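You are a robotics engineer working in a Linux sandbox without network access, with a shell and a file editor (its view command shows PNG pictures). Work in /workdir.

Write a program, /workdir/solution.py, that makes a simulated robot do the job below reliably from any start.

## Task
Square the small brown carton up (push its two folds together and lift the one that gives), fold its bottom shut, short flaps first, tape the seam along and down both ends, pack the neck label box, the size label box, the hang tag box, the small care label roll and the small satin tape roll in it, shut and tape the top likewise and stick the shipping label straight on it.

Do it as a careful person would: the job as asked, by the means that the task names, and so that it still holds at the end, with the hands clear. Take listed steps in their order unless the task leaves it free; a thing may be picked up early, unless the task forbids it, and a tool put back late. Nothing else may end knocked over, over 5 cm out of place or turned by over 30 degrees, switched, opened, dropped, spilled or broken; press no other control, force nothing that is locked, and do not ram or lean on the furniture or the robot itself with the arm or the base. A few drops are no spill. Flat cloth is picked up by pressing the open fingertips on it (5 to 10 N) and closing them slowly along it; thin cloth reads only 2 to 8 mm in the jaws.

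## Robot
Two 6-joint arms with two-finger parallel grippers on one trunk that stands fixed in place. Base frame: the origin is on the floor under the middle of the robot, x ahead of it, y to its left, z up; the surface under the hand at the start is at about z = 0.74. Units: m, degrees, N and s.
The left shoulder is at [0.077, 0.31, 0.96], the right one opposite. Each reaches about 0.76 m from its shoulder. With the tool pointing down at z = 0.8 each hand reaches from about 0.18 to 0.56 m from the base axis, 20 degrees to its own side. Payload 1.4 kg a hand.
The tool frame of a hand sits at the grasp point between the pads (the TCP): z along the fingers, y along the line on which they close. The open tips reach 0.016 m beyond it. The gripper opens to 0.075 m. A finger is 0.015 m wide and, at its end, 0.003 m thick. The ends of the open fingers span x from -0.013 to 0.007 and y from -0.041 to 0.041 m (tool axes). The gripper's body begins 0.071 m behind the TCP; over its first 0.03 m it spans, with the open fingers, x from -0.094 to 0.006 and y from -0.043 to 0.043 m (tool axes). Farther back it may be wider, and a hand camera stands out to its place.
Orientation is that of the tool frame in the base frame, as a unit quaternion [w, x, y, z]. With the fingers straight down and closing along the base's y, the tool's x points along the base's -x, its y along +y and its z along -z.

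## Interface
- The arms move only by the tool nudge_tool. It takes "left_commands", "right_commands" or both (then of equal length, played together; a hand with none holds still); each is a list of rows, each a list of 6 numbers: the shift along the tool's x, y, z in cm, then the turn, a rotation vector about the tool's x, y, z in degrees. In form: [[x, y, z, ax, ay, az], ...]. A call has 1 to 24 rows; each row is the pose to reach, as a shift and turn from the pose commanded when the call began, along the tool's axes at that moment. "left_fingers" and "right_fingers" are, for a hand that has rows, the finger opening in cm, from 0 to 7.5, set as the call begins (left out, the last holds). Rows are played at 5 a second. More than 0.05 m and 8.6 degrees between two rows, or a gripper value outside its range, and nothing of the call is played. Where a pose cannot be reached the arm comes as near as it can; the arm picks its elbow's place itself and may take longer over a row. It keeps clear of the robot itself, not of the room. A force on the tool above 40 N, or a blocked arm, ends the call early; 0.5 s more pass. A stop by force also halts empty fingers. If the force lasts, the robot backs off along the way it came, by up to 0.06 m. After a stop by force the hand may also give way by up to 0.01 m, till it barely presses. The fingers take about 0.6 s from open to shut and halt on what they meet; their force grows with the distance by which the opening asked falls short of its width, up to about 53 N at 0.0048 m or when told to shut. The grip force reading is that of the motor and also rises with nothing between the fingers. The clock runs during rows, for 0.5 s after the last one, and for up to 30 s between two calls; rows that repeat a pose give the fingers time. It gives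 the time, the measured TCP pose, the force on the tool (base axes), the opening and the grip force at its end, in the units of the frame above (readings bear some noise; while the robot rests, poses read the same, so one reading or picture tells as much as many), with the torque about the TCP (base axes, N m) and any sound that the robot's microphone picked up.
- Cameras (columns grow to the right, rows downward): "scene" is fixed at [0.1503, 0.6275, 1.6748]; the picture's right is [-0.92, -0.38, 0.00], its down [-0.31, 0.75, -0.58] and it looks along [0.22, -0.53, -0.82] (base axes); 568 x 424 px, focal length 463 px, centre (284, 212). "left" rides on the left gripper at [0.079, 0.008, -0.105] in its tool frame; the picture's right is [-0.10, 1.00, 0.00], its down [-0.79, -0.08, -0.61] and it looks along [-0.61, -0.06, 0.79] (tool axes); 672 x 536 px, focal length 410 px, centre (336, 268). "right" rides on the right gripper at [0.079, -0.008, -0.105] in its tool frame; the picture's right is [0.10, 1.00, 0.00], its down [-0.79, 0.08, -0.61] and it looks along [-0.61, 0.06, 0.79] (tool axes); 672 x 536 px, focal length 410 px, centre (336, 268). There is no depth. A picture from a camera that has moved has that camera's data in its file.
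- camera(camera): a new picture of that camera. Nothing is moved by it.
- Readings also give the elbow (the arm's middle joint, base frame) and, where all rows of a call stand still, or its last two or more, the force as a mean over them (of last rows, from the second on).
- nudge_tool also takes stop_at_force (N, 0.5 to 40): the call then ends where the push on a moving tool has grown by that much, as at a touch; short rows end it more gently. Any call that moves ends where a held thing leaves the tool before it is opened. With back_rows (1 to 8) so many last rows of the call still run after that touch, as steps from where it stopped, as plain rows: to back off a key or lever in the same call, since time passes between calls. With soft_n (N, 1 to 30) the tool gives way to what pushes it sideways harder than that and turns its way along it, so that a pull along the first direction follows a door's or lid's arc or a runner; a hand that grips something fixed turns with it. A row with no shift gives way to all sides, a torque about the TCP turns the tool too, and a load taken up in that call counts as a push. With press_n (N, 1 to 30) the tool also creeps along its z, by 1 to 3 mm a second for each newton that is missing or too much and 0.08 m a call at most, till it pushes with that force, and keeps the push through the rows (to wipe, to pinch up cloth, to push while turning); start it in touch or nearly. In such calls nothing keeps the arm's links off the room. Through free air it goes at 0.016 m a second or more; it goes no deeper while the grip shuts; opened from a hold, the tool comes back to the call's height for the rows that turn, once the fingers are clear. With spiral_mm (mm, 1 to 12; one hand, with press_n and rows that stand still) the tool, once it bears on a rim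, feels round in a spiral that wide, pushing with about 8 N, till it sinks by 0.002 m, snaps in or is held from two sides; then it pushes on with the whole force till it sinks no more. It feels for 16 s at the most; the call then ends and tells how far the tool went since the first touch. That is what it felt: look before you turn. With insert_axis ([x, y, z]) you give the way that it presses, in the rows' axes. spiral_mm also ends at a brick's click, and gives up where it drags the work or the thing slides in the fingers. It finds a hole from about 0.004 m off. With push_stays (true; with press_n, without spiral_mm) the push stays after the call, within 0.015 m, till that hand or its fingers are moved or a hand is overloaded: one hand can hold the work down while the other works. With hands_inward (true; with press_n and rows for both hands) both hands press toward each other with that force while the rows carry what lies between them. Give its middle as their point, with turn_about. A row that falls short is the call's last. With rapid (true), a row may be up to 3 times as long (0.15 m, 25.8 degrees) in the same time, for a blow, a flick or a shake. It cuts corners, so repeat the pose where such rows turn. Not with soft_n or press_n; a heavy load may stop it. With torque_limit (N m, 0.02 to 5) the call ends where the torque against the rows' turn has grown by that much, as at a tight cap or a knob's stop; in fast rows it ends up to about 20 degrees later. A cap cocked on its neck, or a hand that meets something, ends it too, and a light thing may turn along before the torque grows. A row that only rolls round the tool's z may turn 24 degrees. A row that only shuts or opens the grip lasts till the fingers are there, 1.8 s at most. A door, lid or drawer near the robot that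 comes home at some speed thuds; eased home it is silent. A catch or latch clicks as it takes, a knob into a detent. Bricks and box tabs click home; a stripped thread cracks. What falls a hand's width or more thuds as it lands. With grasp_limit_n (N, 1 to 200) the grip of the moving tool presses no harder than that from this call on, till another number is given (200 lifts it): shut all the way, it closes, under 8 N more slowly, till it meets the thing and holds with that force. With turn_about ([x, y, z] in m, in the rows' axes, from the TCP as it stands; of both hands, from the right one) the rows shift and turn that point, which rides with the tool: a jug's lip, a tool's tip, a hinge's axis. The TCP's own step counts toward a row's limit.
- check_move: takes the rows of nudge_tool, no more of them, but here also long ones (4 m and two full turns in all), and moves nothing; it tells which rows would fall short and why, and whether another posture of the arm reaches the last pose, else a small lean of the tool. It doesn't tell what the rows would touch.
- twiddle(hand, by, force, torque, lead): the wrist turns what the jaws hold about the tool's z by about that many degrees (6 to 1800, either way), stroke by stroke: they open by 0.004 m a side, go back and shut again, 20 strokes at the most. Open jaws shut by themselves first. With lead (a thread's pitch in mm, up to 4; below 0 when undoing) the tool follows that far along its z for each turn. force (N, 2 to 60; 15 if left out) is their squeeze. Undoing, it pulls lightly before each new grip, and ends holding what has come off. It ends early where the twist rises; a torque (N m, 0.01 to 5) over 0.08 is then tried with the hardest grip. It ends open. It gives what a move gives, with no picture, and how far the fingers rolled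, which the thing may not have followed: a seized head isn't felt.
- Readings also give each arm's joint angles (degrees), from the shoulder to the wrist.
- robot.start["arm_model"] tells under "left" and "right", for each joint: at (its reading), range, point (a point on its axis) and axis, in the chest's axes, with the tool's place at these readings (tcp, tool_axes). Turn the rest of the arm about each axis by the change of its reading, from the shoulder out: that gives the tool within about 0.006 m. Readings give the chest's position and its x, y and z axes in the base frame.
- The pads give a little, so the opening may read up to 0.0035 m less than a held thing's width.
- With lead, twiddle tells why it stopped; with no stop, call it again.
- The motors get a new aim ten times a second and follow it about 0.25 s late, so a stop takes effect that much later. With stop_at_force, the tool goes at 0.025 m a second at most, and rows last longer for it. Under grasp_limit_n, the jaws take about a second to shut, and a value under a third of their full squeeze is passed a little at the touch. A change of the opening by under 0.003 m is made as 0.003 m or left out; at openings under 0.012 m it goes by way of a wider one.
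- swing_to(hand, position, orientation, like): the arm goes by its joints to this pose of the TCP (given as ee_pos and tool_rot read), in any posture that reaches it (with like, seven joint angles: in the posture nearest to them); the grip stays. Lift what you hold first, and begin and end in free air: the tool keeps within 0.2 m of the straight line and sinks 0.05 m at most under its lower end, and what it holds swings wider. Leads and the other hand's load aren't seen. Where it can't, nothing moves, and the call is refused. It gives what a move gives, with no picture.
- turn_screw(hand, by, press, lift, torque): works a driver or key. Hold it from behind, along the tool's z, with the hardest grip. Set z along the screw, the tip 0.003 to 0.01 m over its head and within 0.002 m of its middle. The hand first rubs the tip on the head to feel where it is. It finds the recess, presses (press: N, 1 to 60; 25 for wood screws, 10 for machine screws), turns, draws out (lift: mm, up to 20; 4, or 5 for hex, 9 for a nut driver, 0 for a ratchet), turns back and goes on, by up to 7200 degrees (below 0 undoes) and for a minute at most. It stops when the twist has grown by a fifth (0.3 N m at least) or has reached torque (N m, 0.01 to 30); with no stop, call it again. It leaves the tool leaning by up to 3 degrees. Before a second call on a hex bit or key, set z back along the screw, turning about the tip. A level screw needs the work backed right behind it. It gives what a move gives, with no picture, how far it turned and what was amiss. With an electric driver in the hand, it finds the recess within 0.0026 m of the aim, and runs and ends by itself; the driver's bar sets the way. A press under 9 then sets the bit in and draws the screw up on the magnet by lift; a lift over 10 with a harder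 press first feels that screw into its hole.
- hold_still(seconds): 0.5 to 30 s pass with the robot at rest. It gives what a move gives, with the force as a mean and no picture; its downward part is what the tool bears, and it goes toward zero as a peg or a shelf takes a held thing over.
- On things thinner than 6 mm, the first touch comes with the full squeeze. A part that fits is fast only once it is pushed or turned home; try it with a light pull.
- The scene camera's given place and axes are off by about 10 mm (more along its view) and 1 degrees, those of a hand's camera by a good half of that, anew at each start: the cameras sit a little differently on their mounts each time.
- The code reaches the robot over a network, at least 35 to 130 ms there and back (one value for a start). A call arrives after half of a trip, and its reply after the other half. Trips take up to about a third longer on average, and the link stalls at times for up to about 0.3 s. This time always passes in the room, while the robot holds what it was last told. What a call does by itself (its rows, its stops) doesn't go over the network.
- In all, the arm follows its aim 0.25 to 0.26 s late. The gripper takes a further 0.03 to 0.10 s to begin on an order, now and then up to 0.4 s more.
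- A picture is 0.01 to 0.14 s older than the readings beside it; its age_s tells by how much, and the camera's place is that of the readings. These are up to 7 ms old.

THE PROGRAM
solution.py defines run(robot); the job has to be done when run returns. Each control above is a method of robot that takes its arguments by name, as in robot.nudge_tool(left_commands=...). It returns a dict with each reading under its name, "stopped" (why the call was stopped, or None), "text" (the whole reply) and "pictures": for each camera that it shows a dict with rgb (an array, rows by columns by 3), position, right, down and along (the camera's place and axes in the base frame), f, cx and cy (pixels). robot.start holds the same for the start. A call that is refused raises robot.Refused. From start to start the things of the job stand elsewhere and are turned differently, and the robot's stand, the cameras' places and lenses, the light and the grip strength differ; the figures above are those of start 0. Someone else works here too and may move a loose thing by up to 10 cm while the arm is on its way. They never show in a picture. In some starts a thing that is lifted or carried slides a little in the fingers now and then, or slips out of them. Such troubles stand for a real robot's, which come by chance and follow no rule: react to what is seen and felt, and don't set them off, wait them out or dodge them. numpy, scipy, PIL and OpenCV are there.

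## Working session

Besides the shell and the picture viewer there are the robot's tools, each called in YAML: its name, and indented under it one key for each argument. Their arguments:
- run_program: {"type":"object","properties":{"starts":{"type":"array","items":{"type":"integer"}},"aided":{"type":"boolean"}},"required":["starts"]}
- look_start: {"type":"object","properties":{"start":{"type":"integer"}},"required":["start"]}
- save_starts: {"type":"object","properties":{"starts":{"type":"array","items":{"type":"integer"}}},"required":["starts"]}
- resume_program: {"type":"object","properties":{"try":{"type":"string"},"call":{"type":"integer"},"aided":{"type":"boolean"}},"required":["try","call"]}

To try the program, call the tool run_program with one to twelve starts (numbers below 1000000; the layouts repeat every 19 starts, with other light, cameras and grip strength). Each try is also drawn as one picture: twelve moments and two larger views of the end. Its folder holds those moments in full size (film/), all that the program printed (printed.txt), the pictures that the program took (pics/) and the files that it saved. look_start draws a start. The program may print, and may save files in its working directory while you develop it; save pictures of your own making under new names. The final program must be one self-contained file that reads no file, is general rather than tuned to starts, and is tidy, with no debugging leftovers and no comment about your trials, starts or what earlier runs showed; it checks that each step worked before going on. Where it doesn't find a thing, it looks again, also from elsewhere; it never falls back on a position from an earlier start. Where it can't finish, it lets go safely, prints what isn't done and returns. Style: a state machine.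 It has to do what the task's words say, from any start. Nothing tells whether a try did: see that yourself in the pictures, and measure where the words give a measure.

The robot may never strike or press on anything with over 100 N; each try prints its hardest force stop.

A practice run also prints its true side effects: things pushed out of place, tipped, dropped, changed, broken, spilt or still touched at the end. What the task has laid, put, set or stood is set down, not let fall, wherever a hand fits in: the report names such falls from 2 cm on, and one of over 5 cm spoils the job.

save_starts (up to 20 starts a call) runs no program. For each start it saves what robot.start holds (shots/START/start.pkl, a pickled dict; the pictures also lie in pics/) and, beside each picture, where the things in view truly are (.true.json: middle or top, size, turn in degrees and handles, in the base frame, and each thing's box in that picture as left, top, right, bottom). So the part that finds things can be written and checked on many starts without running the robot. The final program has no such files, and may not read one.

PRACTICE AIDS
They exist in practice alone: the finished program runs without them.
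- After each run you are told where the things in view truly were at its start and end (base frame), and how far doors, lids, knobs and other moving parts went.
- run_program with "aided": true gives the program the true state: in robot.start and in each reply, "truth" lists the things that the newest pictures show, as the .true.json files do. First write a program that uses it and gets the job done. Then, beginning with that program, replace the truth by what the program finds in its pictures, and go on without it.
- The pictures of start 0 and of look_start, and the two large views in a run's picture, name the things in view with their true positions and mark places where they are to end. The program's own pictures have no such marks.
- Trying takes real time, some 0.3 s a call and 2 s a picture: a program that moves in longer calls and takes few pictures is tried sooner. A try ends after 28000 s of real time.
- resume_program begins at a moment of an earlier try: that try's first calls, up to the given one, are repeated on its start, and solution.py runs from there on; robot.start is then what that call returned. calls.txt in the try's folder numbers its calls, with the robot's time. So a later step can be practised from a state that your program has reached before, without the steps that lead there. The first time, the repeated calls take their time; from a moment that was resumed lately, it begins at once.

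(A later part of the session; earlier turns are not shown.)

run_program:
  starts: [31,33,34,35,36,37,1,25]
  aided: true

```text
start 31: the program ran to its end; ended at 92 s after 50 calls; force stops 0; side effects: none; picture: runs/091_start31/film.png
truly, at the start (base frame, m): small brown carton middle [0.323, 0.005, 0.742], turned -70.0 degrees; neck label box middle [0.346, 0.199, 0.757], turned 178.0 degrees; small brown carton inside top [0.281, -0.01, 0.818], turned -70.0 degrees; size label box middle [0.284, 0.325, 0.755], turned 1.0 degrees; hang tag box middle [0.265, 0.418, 0.758], turned 157.0 degrees; small care label roll middle [0.53, 0.146, 0.756], turned 29.0 degrees; small satin tape roll middle [0.44, 0.352, 0.756], turned -160.0 degrees; shipping label middle [0.514, -0.286, 0.815], turned -72.0 degrees; small brown carton front bottom flap middle [0.239, -0.024, 0.742], turned to 0.0 degrees (shut 90.0, open 0.0); small brown carton left bottom flap middle [0.231, 0.01, 0.748], turned to 0.0 degrees (shut 90.0, open 0.0); small brown carton back bottom flap middle [0.289, -0.166, 0.751], turned to 0.0 degrees (shut 90.0, open 0.0); small brown carton left wall middle [0.311, 0.038, 0.748], turned to 2.0 degrees (shut 90.0, open 0.0); small brown carton back wall middle [0.373, -0.136, 0.751], turned to 178.0 degrees (shut 90.0, open 0.0); small brown carton left top flap middle [0.391, 0.067, 0.748], turned to 0.0 degrees (shut 90.0, open 0.0); small brown carton front top flap middle [0.406, 0.035, 0.742], turned to 0.0 degrees (shut 90.0, open 0.0); small brown carton back top flap middle [0.457, -0.106, 0.751], turned to 0.0 degrees (shut 90.0, open 0.0)
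truly, at the end (base frame, m): small brown carton middle [0.323, 0.005, 0.742], turned -70.0 degrees; neck label box middle [0.346, 0.199, 0.757], turned 178.0 degrees; small brown carton inside top [0.281, -0.01, 0.818], turned -70.0 degrees; size label box middle [0.284, 0.325, 0.755], turned 1.0 degrees; hang tag box middle [0.265, 0.418, 0.758], turned 157.0 degrees; small care label roll middle [0.53, 0.146, 0.756], turned 29.0 degrees; small satin tape roll middle [0.44, 0.352, 0.756], turned -160.0 degrees; shipping label middle [0.514, -0.286, 0.815], turned -72.0 degrees; small brown carton left top flap middle [0.391, 0.067, 0.748], turned to 0.0 degrees (shut 90.0, open 0.0); small brown carton left wall middle [0.311, 0.038, 0.748], turned to 2.0 degrees (shut 90.0, open 0.0); small brown carton front top flap middle [0.406, 0.035, 0.742], turned to 0.0 degrees (shut 90.0, open 0.0); small brown carton left bottom flap middle [0.231, 0.01, 0.748], turned to 0.0 degrees (shut 90.0, open 0.0); small brown carton front bottom flap middle [0.239, -0.024, 0.742], turned to 0.0 degrees (shut 90.0, open 0.0); red tape gun middle [0.45, -0.455, 0.769], turned 8.0 degrees; small brown carton back top flap middle [0.457, -0.106, 0.751], turned to 0.0 degrees (shut 90.0, open 0.0); small brown carton right bottom flap middle [0.304, -0.197, 0.744], turned to -0.0 degrees (shut 90.0, open 0.0)
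truly, parts that move: small brown carton front bottom flap turns from 90 (shut) to 0 (open) degrees: 0 at the start, 0 to 0 on the way, 0 at the end; small brown carton left bottom flap turns from 90 (shut) to 0 (open) degrees: 0 at the start, 0 to 0 on the way, 0 at the end; small brown carton back bottom flap turns from 90 (shut) to 0 (open) degrees: 0 at the start, 0 to 0 on the way, 0 at the end; small brown carton left wall turns from 90 (shut) to 0 (open) degrees: 2 at the start, 2 to 2 on the way, 2 at the end; small brown carton back wall turns from 90 (shut) to 0 (open) degrees: 178 at the start, 178 to 178 on the way, 178 at the end; small brown carton left top flap turns from 90 (shut) to 0 (open) degrees: 0 at the start, 0 to 0 on the way, 0 at the end; small brown carton front top flap turns from 90 (shut) to 0 (open) degrees: 0 at the start, 0 to 0 on the way, 0 at the end; small brown carton back top flap turns from 90 (shut) to 0 (open) degrees: 0 at the start, 0 to 0 on the way, 0 at the end
Traceback (most recent call last):
  File "/workdir/build/program.py", line 1278, in fit
    evidence = [Evidence(view, thing, [other for other in others if matters(other, view)]) for view in views]
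                                                                    ~~~~~~~^^^^^^^^^^^^^
  File "/workdir/build/program.py", line 1276, in matters
    return nearer or (other.colour | other.other_colours) & thing.colour
                      ^^^^^^^^^^^^
AttributeError: 'Table' object has no attribute 'colour'

end 1 clear_space 0

start 33: the program ran to its end; ended at 106 s after 59 calls; force stops 0; side effects: none; picture: runs/091_start33/film.png
truly, at the start (base frame, m): small brown carton middle [0.399, 0.006, 0.742], turned -87.0 degrees; neck label box middle [0.381, 0.353, 0.757], turned 173.0 degrees; small brown carton inside top [0.355, 0.003, 0.818], turned -87.0 degrees; size label box middle [0.625, 0.164, 0.755], turned -144.0 degrees; hang tag box middle [0.655, 0.046, 0.758], turned 31.0 degrees; small care label roll middle [0.617, 0.35, 0.756], turned -60.0 degrees; small satin tape roll middle [0.444, 0.222, 0.756], turned -117.0 degrees; shipping label middle [0.671, -0.231, 0.815], turned -107.0 degrees; small brown carton back bottom flap middle [0.319, -0.149, 0.751], turned to 0.0 degrees (shut 90.0, open 0.0); small brown carton back wall middle [0.408, -0.144, 0.751], turned to 178.0 degrees (shut 90.0, open 0.0); small brown carton front bottom flap middle [0.311, 0.001, 0.742], turned to 0.0 degrees (shut 90.0, open 0.0); small brown carton left bottom flap middle [0.313, 0.036, 0.748], turned to 0.0 degrees (shut 90.0, open 0.0); small brown carton left wall middle [0.398, 0.041, 0.748], turned to 2.0 degrees (shut 90.0, open 0.0); small brown carton back top flap middle [0.496, -0.139, 0.751], turned to 0.0 degrees (shut 90.0, open 0.0); small brown carton left top flap middle [0.482, 0.045, 0.748], turned to 0.0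 degrees (shut 90.0, open 0.0); small brown carton front top flap middle [0.488, 0.011, 0.742], turned to 0.0 degrees (shut 90.0, open 0.0)
truly, at the end (base frame, m): small brown carton middle [0.399, 0.006, 0.742], turned -87.0 degrees; neck label box middle [0.381, 0.353, 0.757], turned 173.0 degrees; size label box middle [0.625, 0.164, 0.755], turned -144.0 degrees; hang tag box middle [0.551, 0.251, 0.758], turned -60.0 degrees; small care label roll middle [0.617, 0.35, 0.756], turned -60.0 degrees; small satin tape roll middle [0.444, 0.222, 0.756], turned -117.0 degrees; shipping label middle [0.671, -0.231, 0.815], turned -107.0 degrees; small brown carton left top flap middle [0.482, 0.045, 0.748], turned to 0.0 degrees (shut 90.0, open 0.0); small brown carton front top flap middle [0.488, 0.011, 0.742], turned to 0.0 degrees (shut 90.0, open 0.0); small brown carton left wall middle [0.398, 0.041, 0.748], turned to 2.0 degrees (shut 90.0, open 0.0); small brown carton left bottom flap middle [0.313, 0.036, 0.748], turned to 0.0 degrees (shut 90.0, open 0.0); leaflet middle [0.869, 0.086, 0.873], turned -92.0 degrees; small brown carton right bottom flap middle [0.325, -0.183, 0.744], turned to -0.0 degrees (shut 90.0, open 0.0); small brown carton front bottom flap middle [0.311, 0.001, 0.742], turned to 0.0 degrees (shut 90.0, open 0.0); red tape gun middle [0.559, -0.457, 0.769], turned 21.0 degrees; small brown carton right wall middle [0.409, -0.179, 0.744], turned to 2.0 degrees (shut 90.0, open 0.0)
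truly, parts that move: small brown carton back bottom flap turns from 90 (shut) to 0 (open) degrees: 0 at the start, 0 to 0 on the way, 0 at the end; small brown carton back wall turns from 90 (shut) to 0 (open) degrees: 178 at the start, 178 to 178 on the way, 178 at the end; small brown carton front bottom flap turns from 90 (shut) to 0 (open) degrees: 0 at the start, 0 to 0 on the way, 0 at the end; small brown carton left bottom flap turns from 90 (shut) to 0 (open) degrees: 0 at the start, 0 to 0 on the way, 0 at the end; small brown carton left wall turns from 90 (shut) to 0 (open) degrees: 2 at the start, 2 to 2 on the way, 2 at the end; small brown carton back top flap turns from 90 (shut) to 0 (open) degrees: 0 at the start, 0 to 0 on the way, 0 at the end; small brown carton left top flap turns from 90 (shut) to 0 (open) degrees: 0 at the start, 0 to 0 on the way, 0 at the end; small brown carton front top flap turns from 90 (shut) to 0 (open) degrees: 0 at the start, 0 to 0 on the way, 0 at the end
Traceback (most recent call last):
  File "/workdir/build/program.py", line 1278, in fit
    evidence = [Evidence(view, thing, [other for other in others if matters(other, view)]) for view in views]
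                                                                    ~~~~~~~^^^^^^^^^^^^^
  File "/workdir/build/program.py", line 1276, in matters
    return nearer or (other.colour | other.other_colours) & thing.colour
                      ^^^^^^^^^^^^
AttributeError: 'Table' object has no attribute 'colour'

end 1 clear_space 0

start 34: the program ran to its end; ended at 107 s after 79 calls; force stops 0; side effects: none; picture: runs/091_start34/film.png
truly, at the start (base frame, m): small brown carton middle [0.461, 0.053, 0.742], turned -103.0 degrees; neck label box middle [0.448, 0.319, 0.757], turned -94.0 degrees; small brown carton inside top [0.417, 0.063, 0.818], turned -103.0 degrees; size label box middle [0.476, 0.48, 0.755], turned 13.0 degrees; hang tag box middle [0.326, 0.325, 0.758], turned -5.0 degrees; small care label roll middle [0.556, 0.227, 0.756], turned -81.0 degrees; small satin tape roll middle [0.567, 0.353, 0.756], turned -72.0 degrees; shipping label middle [0.673, -0.211, 0.815], turned -105.0 degrees; small brown carton left bottom flap middle [0.386, 0.106, 0.748], turned to 0.0 degrees (shut 90.0, open 0.0); small brown carton front bottom flap middle [0.374, 0.073, 0.742], turned to 0.0 degrees (shut 90.0, open 0.0); small brown carton left wall middle [0.469, 0.087, 0.748], turned to 2.0 degrees (shut 90.0, open 0.0); red tape gun middle [0.545, -0.415, 0.769], turned -13.0 degrees; small brown carton right bottom flap middle [0.336, -0.108, 0.744], turned to -0.0 degrees (shut 90.0, open 0.0); small brown carton right wall middle [0.419, -0.128, 0.744], turned to 2.0 degrees (shut 90.0, open 0.0); small brown carton left top flap middle [0.552, 0.068, 0.748], turned to 0.0 degrees (shut 90.0, open 0.0); small brown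 carton back bottom flap middle [0.34, -0.073, 0.751], turned to 0.0 degrees (shut 90.0, open 0.0)
truly, at the end (base frame, m): small brown carton middle [0.461, 0.053, 0.742], turned -103.0 degrees; neck label box middle [0.42, 0.373, 0.757], turned -96.0 degrees; small brown carton inside top [0.417, 0.063, 0.818], turned -103.0 degrees; size label box middle [0.476, 0.48, 0.755], turned 13.0 degrees; hang tag box middle [0.326, 0.325, 0.758], turned -5.0 degrees; small care label roll middle [0.556, 0.227, 0.756], turned -81.0 degrees; small satin tape roll middle [0.567, 0.353, 0.756], turned -72.0 degrees; shipping label middle [0.673, -0.211, 0.815], turned -105.0 degrees; small brown carton left bottom flap middle [0.386, 0.106, 0.748], turned to 0.0 degrees (shut 90.0, open 0.0); small brown carton left wall middle [0.469, 0.087, 0.748], turned to 2.0 degrees (shut 90.0, open 0.0); small brown carton front bottom flap middle [0.374, 0.073, 0.742], turned to 0.0 degrees (shut 90.0, open 0.0); small brown carton left top flap middle [0.552, 0.068, 0.748], turned to 0.0 degrees (shut 90.0, open 0.0); small brown carton front top flap middle [0.547, 0.033, 0.742], turned to 0.0 degrees (shut 90.0, open 0.0); red tape gun middle [0.545, -0.415, 0.769], turned -13.0 degrees; leaflet middle [0.776, 0.097, 0.873], turned -76.0 degrees; small brown carton right bottom flap middle [0.336, -0.108, 0.744], turned to -0.0 degrees (shut 90.0, open 0.0)
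truly, parts that move: small brown carton left bottom flap turns from 90 (shut) to 0 (open) degrees: 0 at the start, 0 to 0 on the way, 0 at the end; small brown carton front bottom flap turns from 90 (shut) to 0 (open) degrees: 0 at the start, 0 to 0 on the way, 0 at the end; small brown carton left wall turns from 90 (shut) to 0 (open) degrees: 2 at the start, 2 to 2 on the way, 2 at the end; small brown carton right bottom flap turns from 90 (shut) to 0 (open) degrees: -0 at the start, -0 to -0 on the way, -0 at the end; small brown carton right wall turns from 90 (shut) to 0 (open) degrees: 2 at the start, 2 to 2 on the way, 2 at the end; small brown carton left top flap turns from 90 (shut) to 0 (open) degrees: 0 at the start, 0 to 0 on the way, 0 at the end; small brown carton back bottom flap turns from 90 (shut) to 0 (open) degrees: 0 at the start, 0 to 0 on the way, 0 at the end; small brown carton back wall turns from 90 (shut) to 0 (open) degrees: 178 at the start, 178 to 178 on the way, 178 at the end
Traceback (most recent call last):
  File "/workdir/build/program.py", line 1278, in fit
    evidence = [Evidence(view, thing, [other for other in others if matters(other, view)]) for view in views]
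                                                                    ~~~~~~~^^^^^^^^^^^^^
  File "/workdir/build/program.py", line 1276, in matters
    return nearer or (other.colour | other.other_colours) & thing.colour
                      ^^^^^^^^^^^^
AttributeError: 'Table' object has no attribute 'colour'

end 1 clear_space 0

start 35: the program ran to its end; ended at 96 s after 62 calls; force stops 0; side effects: none; picture: runs/091_start35/film.png
truly, at the start (base frame, m): small brown carton middle [0.468, -0.025, 0.742], turned -83.0 degrees; neck label box middle [0.498, 0.177, 0.757], turned -170.0 degrees; small brown carton inside top [0.423, -0.03, 0.818], turned -83.0 degrees; size label box middle [0.685, 0.249, 0.755], turned 117.0 degrees; hang tag box middle [0.342, 0.269, 0.758], turned 54.0 degrees; small care label roll middle [0.387, 0.146, 0.756], turned -14.0 degrees; small satin tape roll middle [0.656, 0.108, 0.756], turned 9.0 degrees; shipping label middle [0.652, -0.32, 0.815], turned -63.0 degrees; small brown carton back bottom flap middle [0.397, -0.184, 0.751], turned to 0.0 degrees (shut 90.0, open 0.0); small brown carton front bottom flap middle [0.38, -0.035, 0.742], turned to 0.0 degrees (shut 90.0, open 0.0); small brown carton left bottom flap middle [0.379, 0.0, 0.748], turned to 0.0 degrees (shut 90.0, open 0.0); small brown carton right bottom flap middle [0.405, -0.219, 0.744], turned to -0.0 degrees (shut 90.0, open 0.0); small brown carton back wall middle [0.485, -0.174, 0.751], turned to 178.0 degrees (shut 90.0, open 0.0); small brown carton left wall middle [0.464, 0.01, 0.748], turned to 2.0 degrees (shut 90.0, open 0.0); small brown carton right wall middle [0.489, -0.209, 0.744], turned to 2.0 degrees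 (shut 90.0, open 0.0); small brown carton left top flap middle [0.548, 0.02, 0.748], turned to 0.0 degrees (shut 90.0, open 0.0)
truly, at the end (base frame, m): small brown carton middle [0.468, -0.025, 0.742], turned -83.0 degrees; neck label box middle [0.498, 0.177, 0.757], turned -170.0 degrees; size label box middle [0.685, 0.249, 0.755], turned 117.0 degrees; small satin tape roll middle [0.656, 0.108, 0.756], turned 9.0 degrees; shipping label middle [0.652, -0.32, 0.815], turned -63.0 degrees; small brown carton left top flap middle [0.548, 0.02, 0.748], turned to 0.0 degrees (shut 90.0, open 0.0); small brown carton left wall middle [0.464, 0.01, 0.748], turned to 2.0 degrees (shut 90.0, open 0.0); small brown carton front top flap middle [0.556, -0.015, 0.742], turned to 0.0 degrees (shut 90.0, open 0.0); small brown carton left bottom flap middle [0.379, 0.0, 0.748], turned to 0.0 degrees (shut 90.0, open 0.0); small brown carton front bottom flap middle [0.38, -0.035, 0.742], turned to 0.0 degrees (shut 90.0, open 0.0); small brown carton right bottom flap middle [0.405, -0.219, 0.744], turned to -0.0 degrees (shut 90.0, open 0.0); small brown carton back top flap middle [0.573, -0.164, 0.751], turned to 0.0 degrees (shut 90.0, open 0.0); small brown carton back bottom flap middle [0.397, -0.184, 0.751], turned to 0.0 degrees (shut 90.0, open 0.0); small brown carton back wall middle [0.485, -0.174, 0.751], turned to 178.0 degrees (shut 90.0, open 0.0); red tape gun middle [0.543, -0.498, 0.769], turned -9.0 degrees; small brown carton right wall middle [0.489, -0.209, 0.744], turned to 2.0 degrees (shut 90.0, open 0.0)
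truly, parts that move: small brown carton back bottom flap turns from 90 (shut) to 0 (open) degrees: 0 at the start, 0 to 0 on the way, 0 at the end; small brown carton front bottom flap turns from 90 (shut) to 0 (open) degrees: 0 at the start, 0 to 0 on the way, 0 at the end; small brown carton left bottom flap turns from 90 (shut) to 0 (open) degrees: 0 at the start, 0 to 0 on the way, 0 at the end; small brown carton right bottom flap turns from 90 (shut) to 0 (open) degrees: -0 at the start, -0 to -0 on the way, -0 at the end; small brown carton back wall turns from 90 (shut) to 0 (open) degrees: 178 at the start, 178 to 178 on the way, 178 at the end; small brown carton left wall turns from 90 (shut) to 0 (open) degrees: 2 at the start, 2 to 2 on the way, 2 at the end; small brown carton right wall turns from 90 (shut) to 0 (open) degrees: 2 at the start, 2 to 2 on the way, 2 at the end; small brown carton left top flap turns from 90 (shut) to 0 (open) degrees: 0 at the start, 0 to 0 on the way, 0 at the end
Traceback (most recent call last):
  File "/workdir/build/program.py", line 1278, in fit
    evidence = [Evidence(view, thing, [other for other in others if matters(other, view)]) for view in views]
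                                                                    ~~~~~~~^^^^^^^^^^^^^
  File "/workdir/build/program.py", line 1276, in matters
    return nearer or (other.colour | other.other_colours) & thing.colour
                      ^^^^^^^^^^^^
AttributeError: 'Table' object has no attribute 'colour'

end 1 clear_space 0

start 36: the program ran to its end; ended at 98 s after 55 calls; force stops 0; side effects: none; picture: runs/091_start36/film.png
truly, at the start (base frame, m): small brown carton middle [0.385, 0.005, 0.742], turned -64.0 degrees; neck label box middle [0.358, 0.337, 0.757], turned -123.0 degrees; small brown carton inside top [0.345, -0.015, 0.818], turned -64.0 degrees; size label box middle [0.223, 0.212, 0.755], turned -110.0 degrees; hang tag box middle [0.329, 0.198, 0.758], turned -53.0 degrees; small care label roll middle [0.574, 0.1, 0.756], turned -126.0 degrees; small satin tape roll middle [0.436, 0.225, 0.756], turned -14.0 degrees; shipping label middle [0.522, -0.364, 0.815], turned -112.0 degrees; small brown carton left wall middle [0.37, 0.037, 0.748], turned to 2.0 degrees (shut 90.0, open 0.0); small brown carton front bottom flap middle [0.305, -0.034, 0.742], turned to 0.0 degrees (shut 90.0, open 0.0); small brown carton left bottom flap middle [0.294, -0.001, 0.748], turned to 0.0 degrees (shut 90.0, open 0.0); small brown carton back bottom flap middle [0.371, -0.169, 0.751], turned to 0.0 degrees (shut 90.0, open 0.0); small brown carton left top flap middle [0.446, 0.074, 0.748], turned to 0.0 degrees (shut 90.0, open 0.0); small brown carton right bottom flap middle [0.39, -0.199, 0.744], turned to -0.0 degrees (shut 90.0, open 0.0); small brown carton front top flap middle [0.465, 0.044, 0.742], turned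 to 0.0 degrees (shut 90.0, open 0.0); small brown carton back wall middle [0.451, -0.13, 0.751], turned to 178.0 degrees (shut 90.0, open 0.0)
truly, at the end (base frame, m): small brown carton middle [0.385, 0.005, 0.742], turned -64.0 degrees; size label box middle [0.223, 0.212, 0.755], turned -110.0 degrees; hang tag box middle [0.329, 0.198, 0.758], turned -53.0 degrees; small care label roll middle [0.574, 0.1, 0.756], turned -126.0 degrees; small satin tape roll middle [0.436, 0.225, 0.756], turned -14.0 degrees; shipping label middle [0.522, -0.364, 0.815], turned -112.0 degrees; small brown carton left wall middle [0.37, 0.037, 0.748], turned to 2.0 degrees (shut 90.0, open 0.0); small brown carton left top flap middle [0.446, 0.074, 0.748], turned to 0.0 degrees (shut 90.0, open 0.0); small brown carton left bottom flap middle [0.294, -0.001, 0.748], turned to 0.0 degrees (shut 90.0, open 0.0); small brown carton front top flap middle [0.465, 0.044, 0.742], turned to 0.0 degrees (shut 90.0, open 0.0); small brown carton front bottom flap middle [0.305, -0.034, 0.742], turned to 0.0 degrees (shut 90.0, open 0.0); red tape gun middle [0.401, -0.579, 0.769], turned 15.0 degrees; label feeder middle [0.553, -0.376, 0.777], turned -112.0 degrees; small brown carton right bottom flap middle [0.39, -0.199, 0.744], turned to -0.0 degrees (shut 90.0, open 0.0); small brown carton back wall middle [0.451, -0.13, 0.751], turned to 178.0 degrees (shut 90.0, open 0.0); small brown carton back bottom flap middle [0.371, -0.169, 0.751], turned to 0.0 degrees (shut 90.0, open 0.0)
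truly, parts that move: small brown carton left wall turns from 90 (shut) to 0 (open) degrees: 2 at the start, 2 to 2 on the way, 2 at the end; small brown carton front bottom flap turns from 90 (shut) to 0 (open) degrees: 0 at the start, 0 to 0 on the way, 0 at the end; small brown carton left bottom flap turns from 90 (shut) to 0 (open) degrees: 0 at the start, 0 to 0 on the way, 0 at the end; small brown carton back bottom flap turns from 90 (shut) to 0 (open) degrees: 0 at the start, 0 to 0 on the way, 0 at the end; small brown carton left top flap turns from 90 (shut) to 0 (open) degrees: 0 at the start, 0 to 0 on the way, 0 at the end; small brown carton right bottom flap turns from 90 (shut) to 0 (open) degrees: -0 at the start, -0 to -0 on the way, -0 at the end; small brown carton front top flap turns from 90 (shut) to 0 (open) degrees: 0 at the start, 0 to 0 on the way, 0 at the end; small brown carton back wall turns from 90 (shut) to 0 (open) degrees: 178 at the start, 178 to 178 on the way, 178 at the end
Traceback (most recent call last):
  File "/workdir/build/program.py", line 1278, in fit
    evidence = [Evidence(view, thing, [other for other in others if matters(other, view)]) for view in views]
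                                                                    ~~~~~~~^^^^^^^^^^^^^
  File "/workdir/build/program.py", line 1276, in matters
    return nearer or (other.colour | other.other_colours) & thing.colour
                      ^^^^^^^^^^^^
AttributeError: 'Table' object has no attribute 'colour'

end 1 clear_space 0

start 37: the program ran to its end; ended at 100 s after 52 calls; force stops 0; side effects: none; picture: runs/091_start37/film.png
truly, at the start (base frame, m): small brown carton middle [0.331, 0.002, 0.742], turned -96.0 degrees; neck label box middle [0.385, 0.38, 0.757], turned 164.0 degrees; small brown carton inside top [0.286, 0.006, 0.818], turned -96.0 degrees; size label box middle [0.411, 0.23, 0.755], turned 143.0 degrees; hang tag box middle [0.237, 0.204, 0.758], turned -70.0 degrees; small care label roll middle [0.558, 0.418, 0.756], turned -103.0 degrees; small satin tape roll middle [0.525, 0.324, 0.756], turned 172.0 degrees; shipping label middle [0.507, -0.265, 0.815], turned -68.0 degrees; small brown carton front bottom flap middle [0.242, 0.011, 0.742], turned to 0.0 degrees (shut 90.0, open 0.0); small brown carton back bottom flap middle [0.226, -0.138, 0.751], turned to 0.0 degrees (shut 90.0, open 0.0); small brown carton left bottom flap middle [0.25, 0.046, 0.748], turned to 0.0 degrees (shut 90.0, open 0.0); small brown carton back wall middle [0.315, -0.147, 0.751], turned to 178.0 degrees (shut 90.0, open 0.0); small brown carton left wall middle [0.335, 0.037, 0.748], turned to 2.0 degrees (shut 90.0, open 0.0); small brown carton right bottom flap middle [0.227, -0.173, 0.744], turned to -0.0 degrees (shut 90.0, open 0.0); small brown carton right wall middle [0.311, -0.183, 0.744], turned to 2.0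 degrees (shut 90.0, open 0.0); small brown carton front top flap middle [0.419, -0.008, 0.742], turned to 0.0 degrees (shut 90.0, open 0.0)
truly, at the end (base frame, m): small brown carton middle [0.331, 0.002, 0.742], turned -96.0 degrees; neck label box middle [0.385, 0.38, 0.757], turned 164.0 degrees; small brown carton inside top [0.286, 0.006, 0.818], turned -96.0 degrees; size label box middle [0.411, 0.23, 0.755], turned 143.0 degrees; hang tag box middle [0.237, 0.204, 0.758], turned -70.0 degrees; small care label roll middle [0.558, 0.418, 0.756], turned -103.0 degrees; small satin tape roll middle [0.525, 0.324, 0.756], turned 172.0 degrees; shipping label middle [0.507, -0.265, 0.815], turned -68.0 degrees; small brown carton left top flap middle [0.419, 0.027, 0.748], turned to 0.0 degrees (shut 90.0, open 0.0); small brown carton left wall middle [0.335, 0.037, 0.748], turned to 2.0 degrees (shut 90.0, open 0.0); small brown carton front top flap middle [0.419, -0.008, 0.742], turned to 0.0 degrees (shut 90.0, open 0.0); small brown carton left bottom flap middle [0.25, 0.046, 0.748], turned to 0.0 degrees (shut 90.0, open 0.0); red tape gun middle [0.429, -0.456, 0.769], turned 10.0 degrees; small brown carton front bottom flap middle [0.242, 0.011, 0.742], turned to 0.0 degrees (shut 90.0, open 0.0); leaflet middle [0.719, 0.082, 0.873], turned -88.0 degrees; small brown carton right wall middle [0.311, -0.183, 0.744], turned to 2.0 degrees (shut 90.0, open 0.0)
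truly, parts that move: small brown carton front bottom flap turns from 90 (shut) to 0 (open) degrees: 0 at the start, 0 to 0 on the way, 0 at the end; small brown carton back bottom flap turns from 90 (shut) to 0 (open) degrees: 0 at the start, 0 to 0 on the way, 0 at the end; small brown carton left bottom flap turns from 90 (shut) to 0 (open) degrees: 0 at the start, 0 to 0 on the way, 0 at the end; small brown carton back wall turns from 90 (shut) to 0 (open) degrees: 178 at the start, 178 to 178 on the way, 178 at the end; small brown carton left wall turns from 90 (shut) to 0 (open) degrees: 2 at the start, 2 to 2 on the way, 2 at the end; small brown carton right bottom flap turns from 90 (shut) to 0 (open) degrees: -0 at the start, -0 to -0 on the way, -0 at the end; small brown carton right wall turns from 90 (shut) to 0 (open) degrees: 2 at the start, 2 to 2 on the way, 2 at the end; small brown carton front top flap turns from 90 (shut) to 0 (open) degrees: 0 at the start, 0 to 0 on the way, 0 at the end
Traceback (most recent call last):
  File "/workdir/build/program.py", line 1278, in fit
    evidence = [Evidence(view, thing, [other for other in others if matters(other, view)]) for view in views]
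                                                                    ~~~~~~~^^^^^^^^^^^^^
  File "/workdir/build/program.py", line 1276, in matters
    return nearer or (other.colour | other.other_colours) & thing.colour
                      ^^^^^^^^^^^^
AttributeError: 'Table' object has no attribute 'colour'

end 1 clear_space 0

start 1: the program ran to its end; ended at 92 s after 58 calls; force stops 0; side effects: none; picture: runs/091_start1/film.png
truly, at the start (base frame, m): small brown carton middle [0.26, -0.195, 0.742], turned -116.0 degrees; neck label box middle [0.318, 0.024, 0.757], turned 42.0 degrees; small brown carton inside top [0.219, -0.175, 0.818], turned -116.0 degrees; size label box middle [0.423, 0.1, 0.755], turned 9.0 degrees; hang tag box middle [0.432, -0.31, 0.758], turned -178.0 degrees; small care label roll middle [0.555, -0.107, 0.756], turned -15.0 degrees; small satin tape roll middle [0.511, -0.24, 0.756], turned -67.0 degrees; shipping label middle [0.194, -0.531, 0.815], turned -156.0 degrees; small brown carton back top flap middle [0.275, -0.368, 0.751], turned to 0.0 degrees (shut 90.0, open 0.0); small brown carton back wall middle [0.195, -0.33, 0.751], turned to 178.0 degrees (shut 90.0, open 0.0); label feeder middle [0.208, -0.561, 0.777], turned -156.0 degrees; small brown carton left bottom flap middle [0.198, -0.126, 0.748], turned to 0.0 degrees (shut 90.0, open 0.0); small brown carton left wall middle [0.275, -0.163, 0.748], turned to 2.0 degrees (shut 90.0, open 0.0); small brown carton front bottom flap middle [0.18, -0.156, 0.742], turned to 0.0 degrees (shut 90.0, open 0.0); small brown carton front top flap middle [0.34, -0.233, 0.742], turned to 0.0 degrees (shut 90.0, open 0.0); small brown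 carton back bottom flap middle [0.115, -0.291, 0.751], turned to 0.0 degrees (shut 90.0, open 0.0)
truly, at the end (base frame, m): neck label box middle [0.318, 0.024, 0.757], turned 42.0 degrees; small brown carton inside top [0.219, -0.175, 0.818], turned -116.0 degrees; size label box middle [0.423, 0.1, 0.755], turned 9.0 degrees; hang tag box middle [0.432, -0.31, 0.758], turned -178.0 degrees; small care label roll middle [0.555, -0.107, 0.756], turned -15.0 degrees; small satin tape roll middle [0.511, -0.24, 0.756], turned -67.0 degrees; shipping label middle [0.194, -0.531, 0.815], turned -156.0 degrees; small brown carton left bottom flap middle [0.198, -0.126, 0.748], turned to 0.0 degrees (shut 90.0, open 0.0); small brown carton left wall middle [0.275, -0.163, 0.748], turned to 2.0 degrees (shut 90.0, open 0.0); small brown carton left top flap middle [0.351, -0.2, 0.748], turned to 0.0 degrees (shut 90.0, open 0.0); small brown carton front bottom flap middle [0.18, -0.156, 0.742], turned to 0.0 degrees (shut 90.0, open 0.0); small brown carton back top flap middle [0.275, -0.368, 0.751], turned to 0.0 degrees (shut 90.0, open 0.0); small brown carton front top flap middle [0.34, -0.233, 0.742], turned to 0.0 degrees (shut 90.0, open 0.0); label feeder middle [0.208, -0.561, 0.777], turned -156.0 degrees; small brown carton back wall middle [0.195, -0.33, 0.751], turned to 178.0 degrees (shut 90.0, open 0.0); leaflet middle [0.574, -0.437, 0.873], turned -132.0 degrees
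truly, parts that move: small brown carton back top flap turns from 90 (shut) to 0 (open) degrees: 0 at the start, 0 to 0 on the way, 0 at the end; small brown carton back wall turns from 90 (shut) to 0 (open) degrees: 178 at the start, 178 to 178 on the way, 178 at the end; small brown carton left bottom flap turns from 90 (shut) to 0 (open) degrees: 0 at the start, 0 to 0 on the way, 0 at the end; small brown carton left wall turns from 90 (shut) to 0 (open) degrees: 2 at the start, 2 to 2 on the way, 2 at the end; small brown carton front bottom flap turns from 90 (shut) to 0 (open) degrees: 0 at the start, 0 to 0 on the way, 0 at the end; small brown carton front top flap turns from 90 (shut) to 0 (open) degrees: 0 at the start, 0 to 0 on the way, 0 at the end; small brown carton back bottom flap turns from 90 (shut) to 0 (open) degrees: 0 at the start, 0 to 0 on the way, 0 at the end; small brown carton left top flap turns from 90 (shut) to 0 (open) degrees: 0 at the start, 0 to 0 on the way, 0 at the end
Traceback (most recent call last):
  File "/workdir/build/program.py", line 1278, in fit
    evidence = [Evidence(view, thing, [other for other in others if matters(other, view)]) for view in views]
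                                                                    ~~~~~~~^^^^^^^^^^^^^
  File "/workdir/build/program.py", line 1276, in matters
    return nearer or (other.colour | other.other_colours) & thing.colour
                      ^^^^^^^^^^^^
AttributeError: 'Table' object has no attribute 'colour'

end 1 clear_space 0

start 25: the program ran to its end; ended at 94 s after 51 calls; force stops 0; side effects: none; picture: runs/091_start25/film.png
truly, at the start (base frame, m): small brown carton middle [0.339, 0.009, 0.742], turned -123.0 degrees; neck label box middle [0.41, 0.203, 0.757], turned -78.0 degrees; small brown carton inside top [0.302, 0.033, 0.818], turned -123.0 degrees; size label box middle [0.212, 0.432, 0.755], turned -60.0 degrees; hang tag box middle [0.426, 0.453, 0.758], turned -14.0 degrees; small care label roll middle [0.389, 0.332, 0.756], turned -14.0 degrees; small satin tape roll middle [0.252, 0.277, 0.756], turned 135.0 degrees; shipping label middle [0.502, -0.223, 0.815], turned -92.0 degrees; small brown carton front bottom flap middle [0.265, 0.057, 0.742], turned to 0.0 degrees (shut 90.0, open 0.0); small brown carton back bottom flap middle [0.183, -0.069, 0.751], turned to 0.0 degrees (shut 90.0, open 0.0); small brown carton left bottom flap middle [0.287, 0.084, 0.748], turned to 0.0 degrees (shut 90.0, open 0.0); small brown carton back wall middle [0.258, -0.117, 0.751], turned to 178.0 degrees (shut 90.0, open 0.0); small brown carton left wall middle [0.359, 0.038, 0.748], turned to 2.0 degrees (shut 90.0, open 0.0); small brown carton front top flap middle [0.414, -0.04, 0.742], turned to 0.0 degrees (shut 90.0, open 0.0); small brown carton left top flap middle [0.43, -0.008, 0.748], turned to 0.0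 degrees (shut 90.0, open 0.0); small brown carton back top flap middle [0.332, -0.166, 0.751], turned to 0.0 degrees (shut 90.0, open 0.0)
truly, at the end (base frame, m): small brown carton middle [0.339, 0.009, 0.742], turned -123.0 degrees; neck label box middle [0.41, 0.203, 0.757], turned -78.0 degrees; small brown carton inside top [0.302, 0.033, 0.818], turned -123.0 degrees; size label box middle [0.212, 0.432, 0.755], turned -60.0 degrees; hang tag box middle [0.426, 0.453, 0.758], turned -14.0 degrees; small care label roll middle [0.389, 0.332, 0.756], turned -14.0 degrees; small satin tape roll middle [0.252, 0.277, 0.756], turned 135.0 degrees; shipping label middle [0.502, -0.223, 0.815], turned -92.0 degrees; small brown carton left bottom flap middle [0.287, 0.084, 0.748], turned to 0.0 degrees (shut 90.0, open 0.0); small brown carton left wall middle [0.359, 0.038, 0.748], turned to 2.0 degrees (shut 90.0, open 0.0); small brown carton front bottom flap middle [0.265, 0.057, 0.742], turned to 0.0 degrees (shut 90.0, open 0.0); small brown carton left top flap middle [0.43, -0.008, 0.748], turned to 0.0 degrees (shut 90.0, open 0.0); red tape gun middle [0.322, -0.42, 0.769], turned -8.0 degrees; small brown carton front top flap middle [0.414, -0.04, 0.742], turned to 0.0 degrees (shut 90.0, open 0.0); leaflet middle [0.703, 0.226, 0.873], turned -94.0 degrees; small brown carton back top flap middle [0.332, -0.166, 0.751], turned to 0.0 degrees (shut 90.0, open 0.0)
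truly, parts that move: small brown carton front bottom flap turns from 90 (shut) to 0 (open) degrees: 0 at the start, 0 to 0 on the way, 0 at the end; small brown carton back bottom flap turns from 90 (shut) to 0 (open) degrees: 0 at the start, 0 to 0 on the way, 0 at the end; small brown carton left bottom flap turns from 90 (shut) to 0 (open) degrees: 0 at the start, 0 to 0 on the way, 0 at the end; small brown carton back wall turns from 90 (shut) to 0 (open) degrees: 178 at the start, 178 to 178 on the way, 178 at the end; small brown carton left wall turns from 90 (shut) to 0 (open) degrees: 2 at the start, 2 to 2 on the way, 2 at the end; small brown carton front top flap turns from 90 (shut) to 0 (open) degrees: 0 at the start, 0 to 0 on the way, 0 at the end; small brown carton left top flap turns from 90 (shut) to 0 (open) degrees: 0 at the start, 0 to 0 on the way, 0 at the end; small brown carton back top flap turns from 90 (shut) to 0 (open) degrees: 0 at the start, 0 to 0 on the way, 0 at the end
Traceback (most recent call last):
  File "/workdir/build/program.py", line 1278, in fit
    evidence = [Evidence(view, thing, [other for other in others if matters(other, view)]) for view in views]
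                                                                    ~~~~~~~^^^^^^^^^^^^^
  File "/workdir/build/program.py", line 1276, in matters
    return nearer or (other.colour | other.other_colours) & thing.colour
                      ^^^^^^^^^^^^
AttributeError: 'Table' object has no attribute 'colour'

end 1 clear_space 0
```

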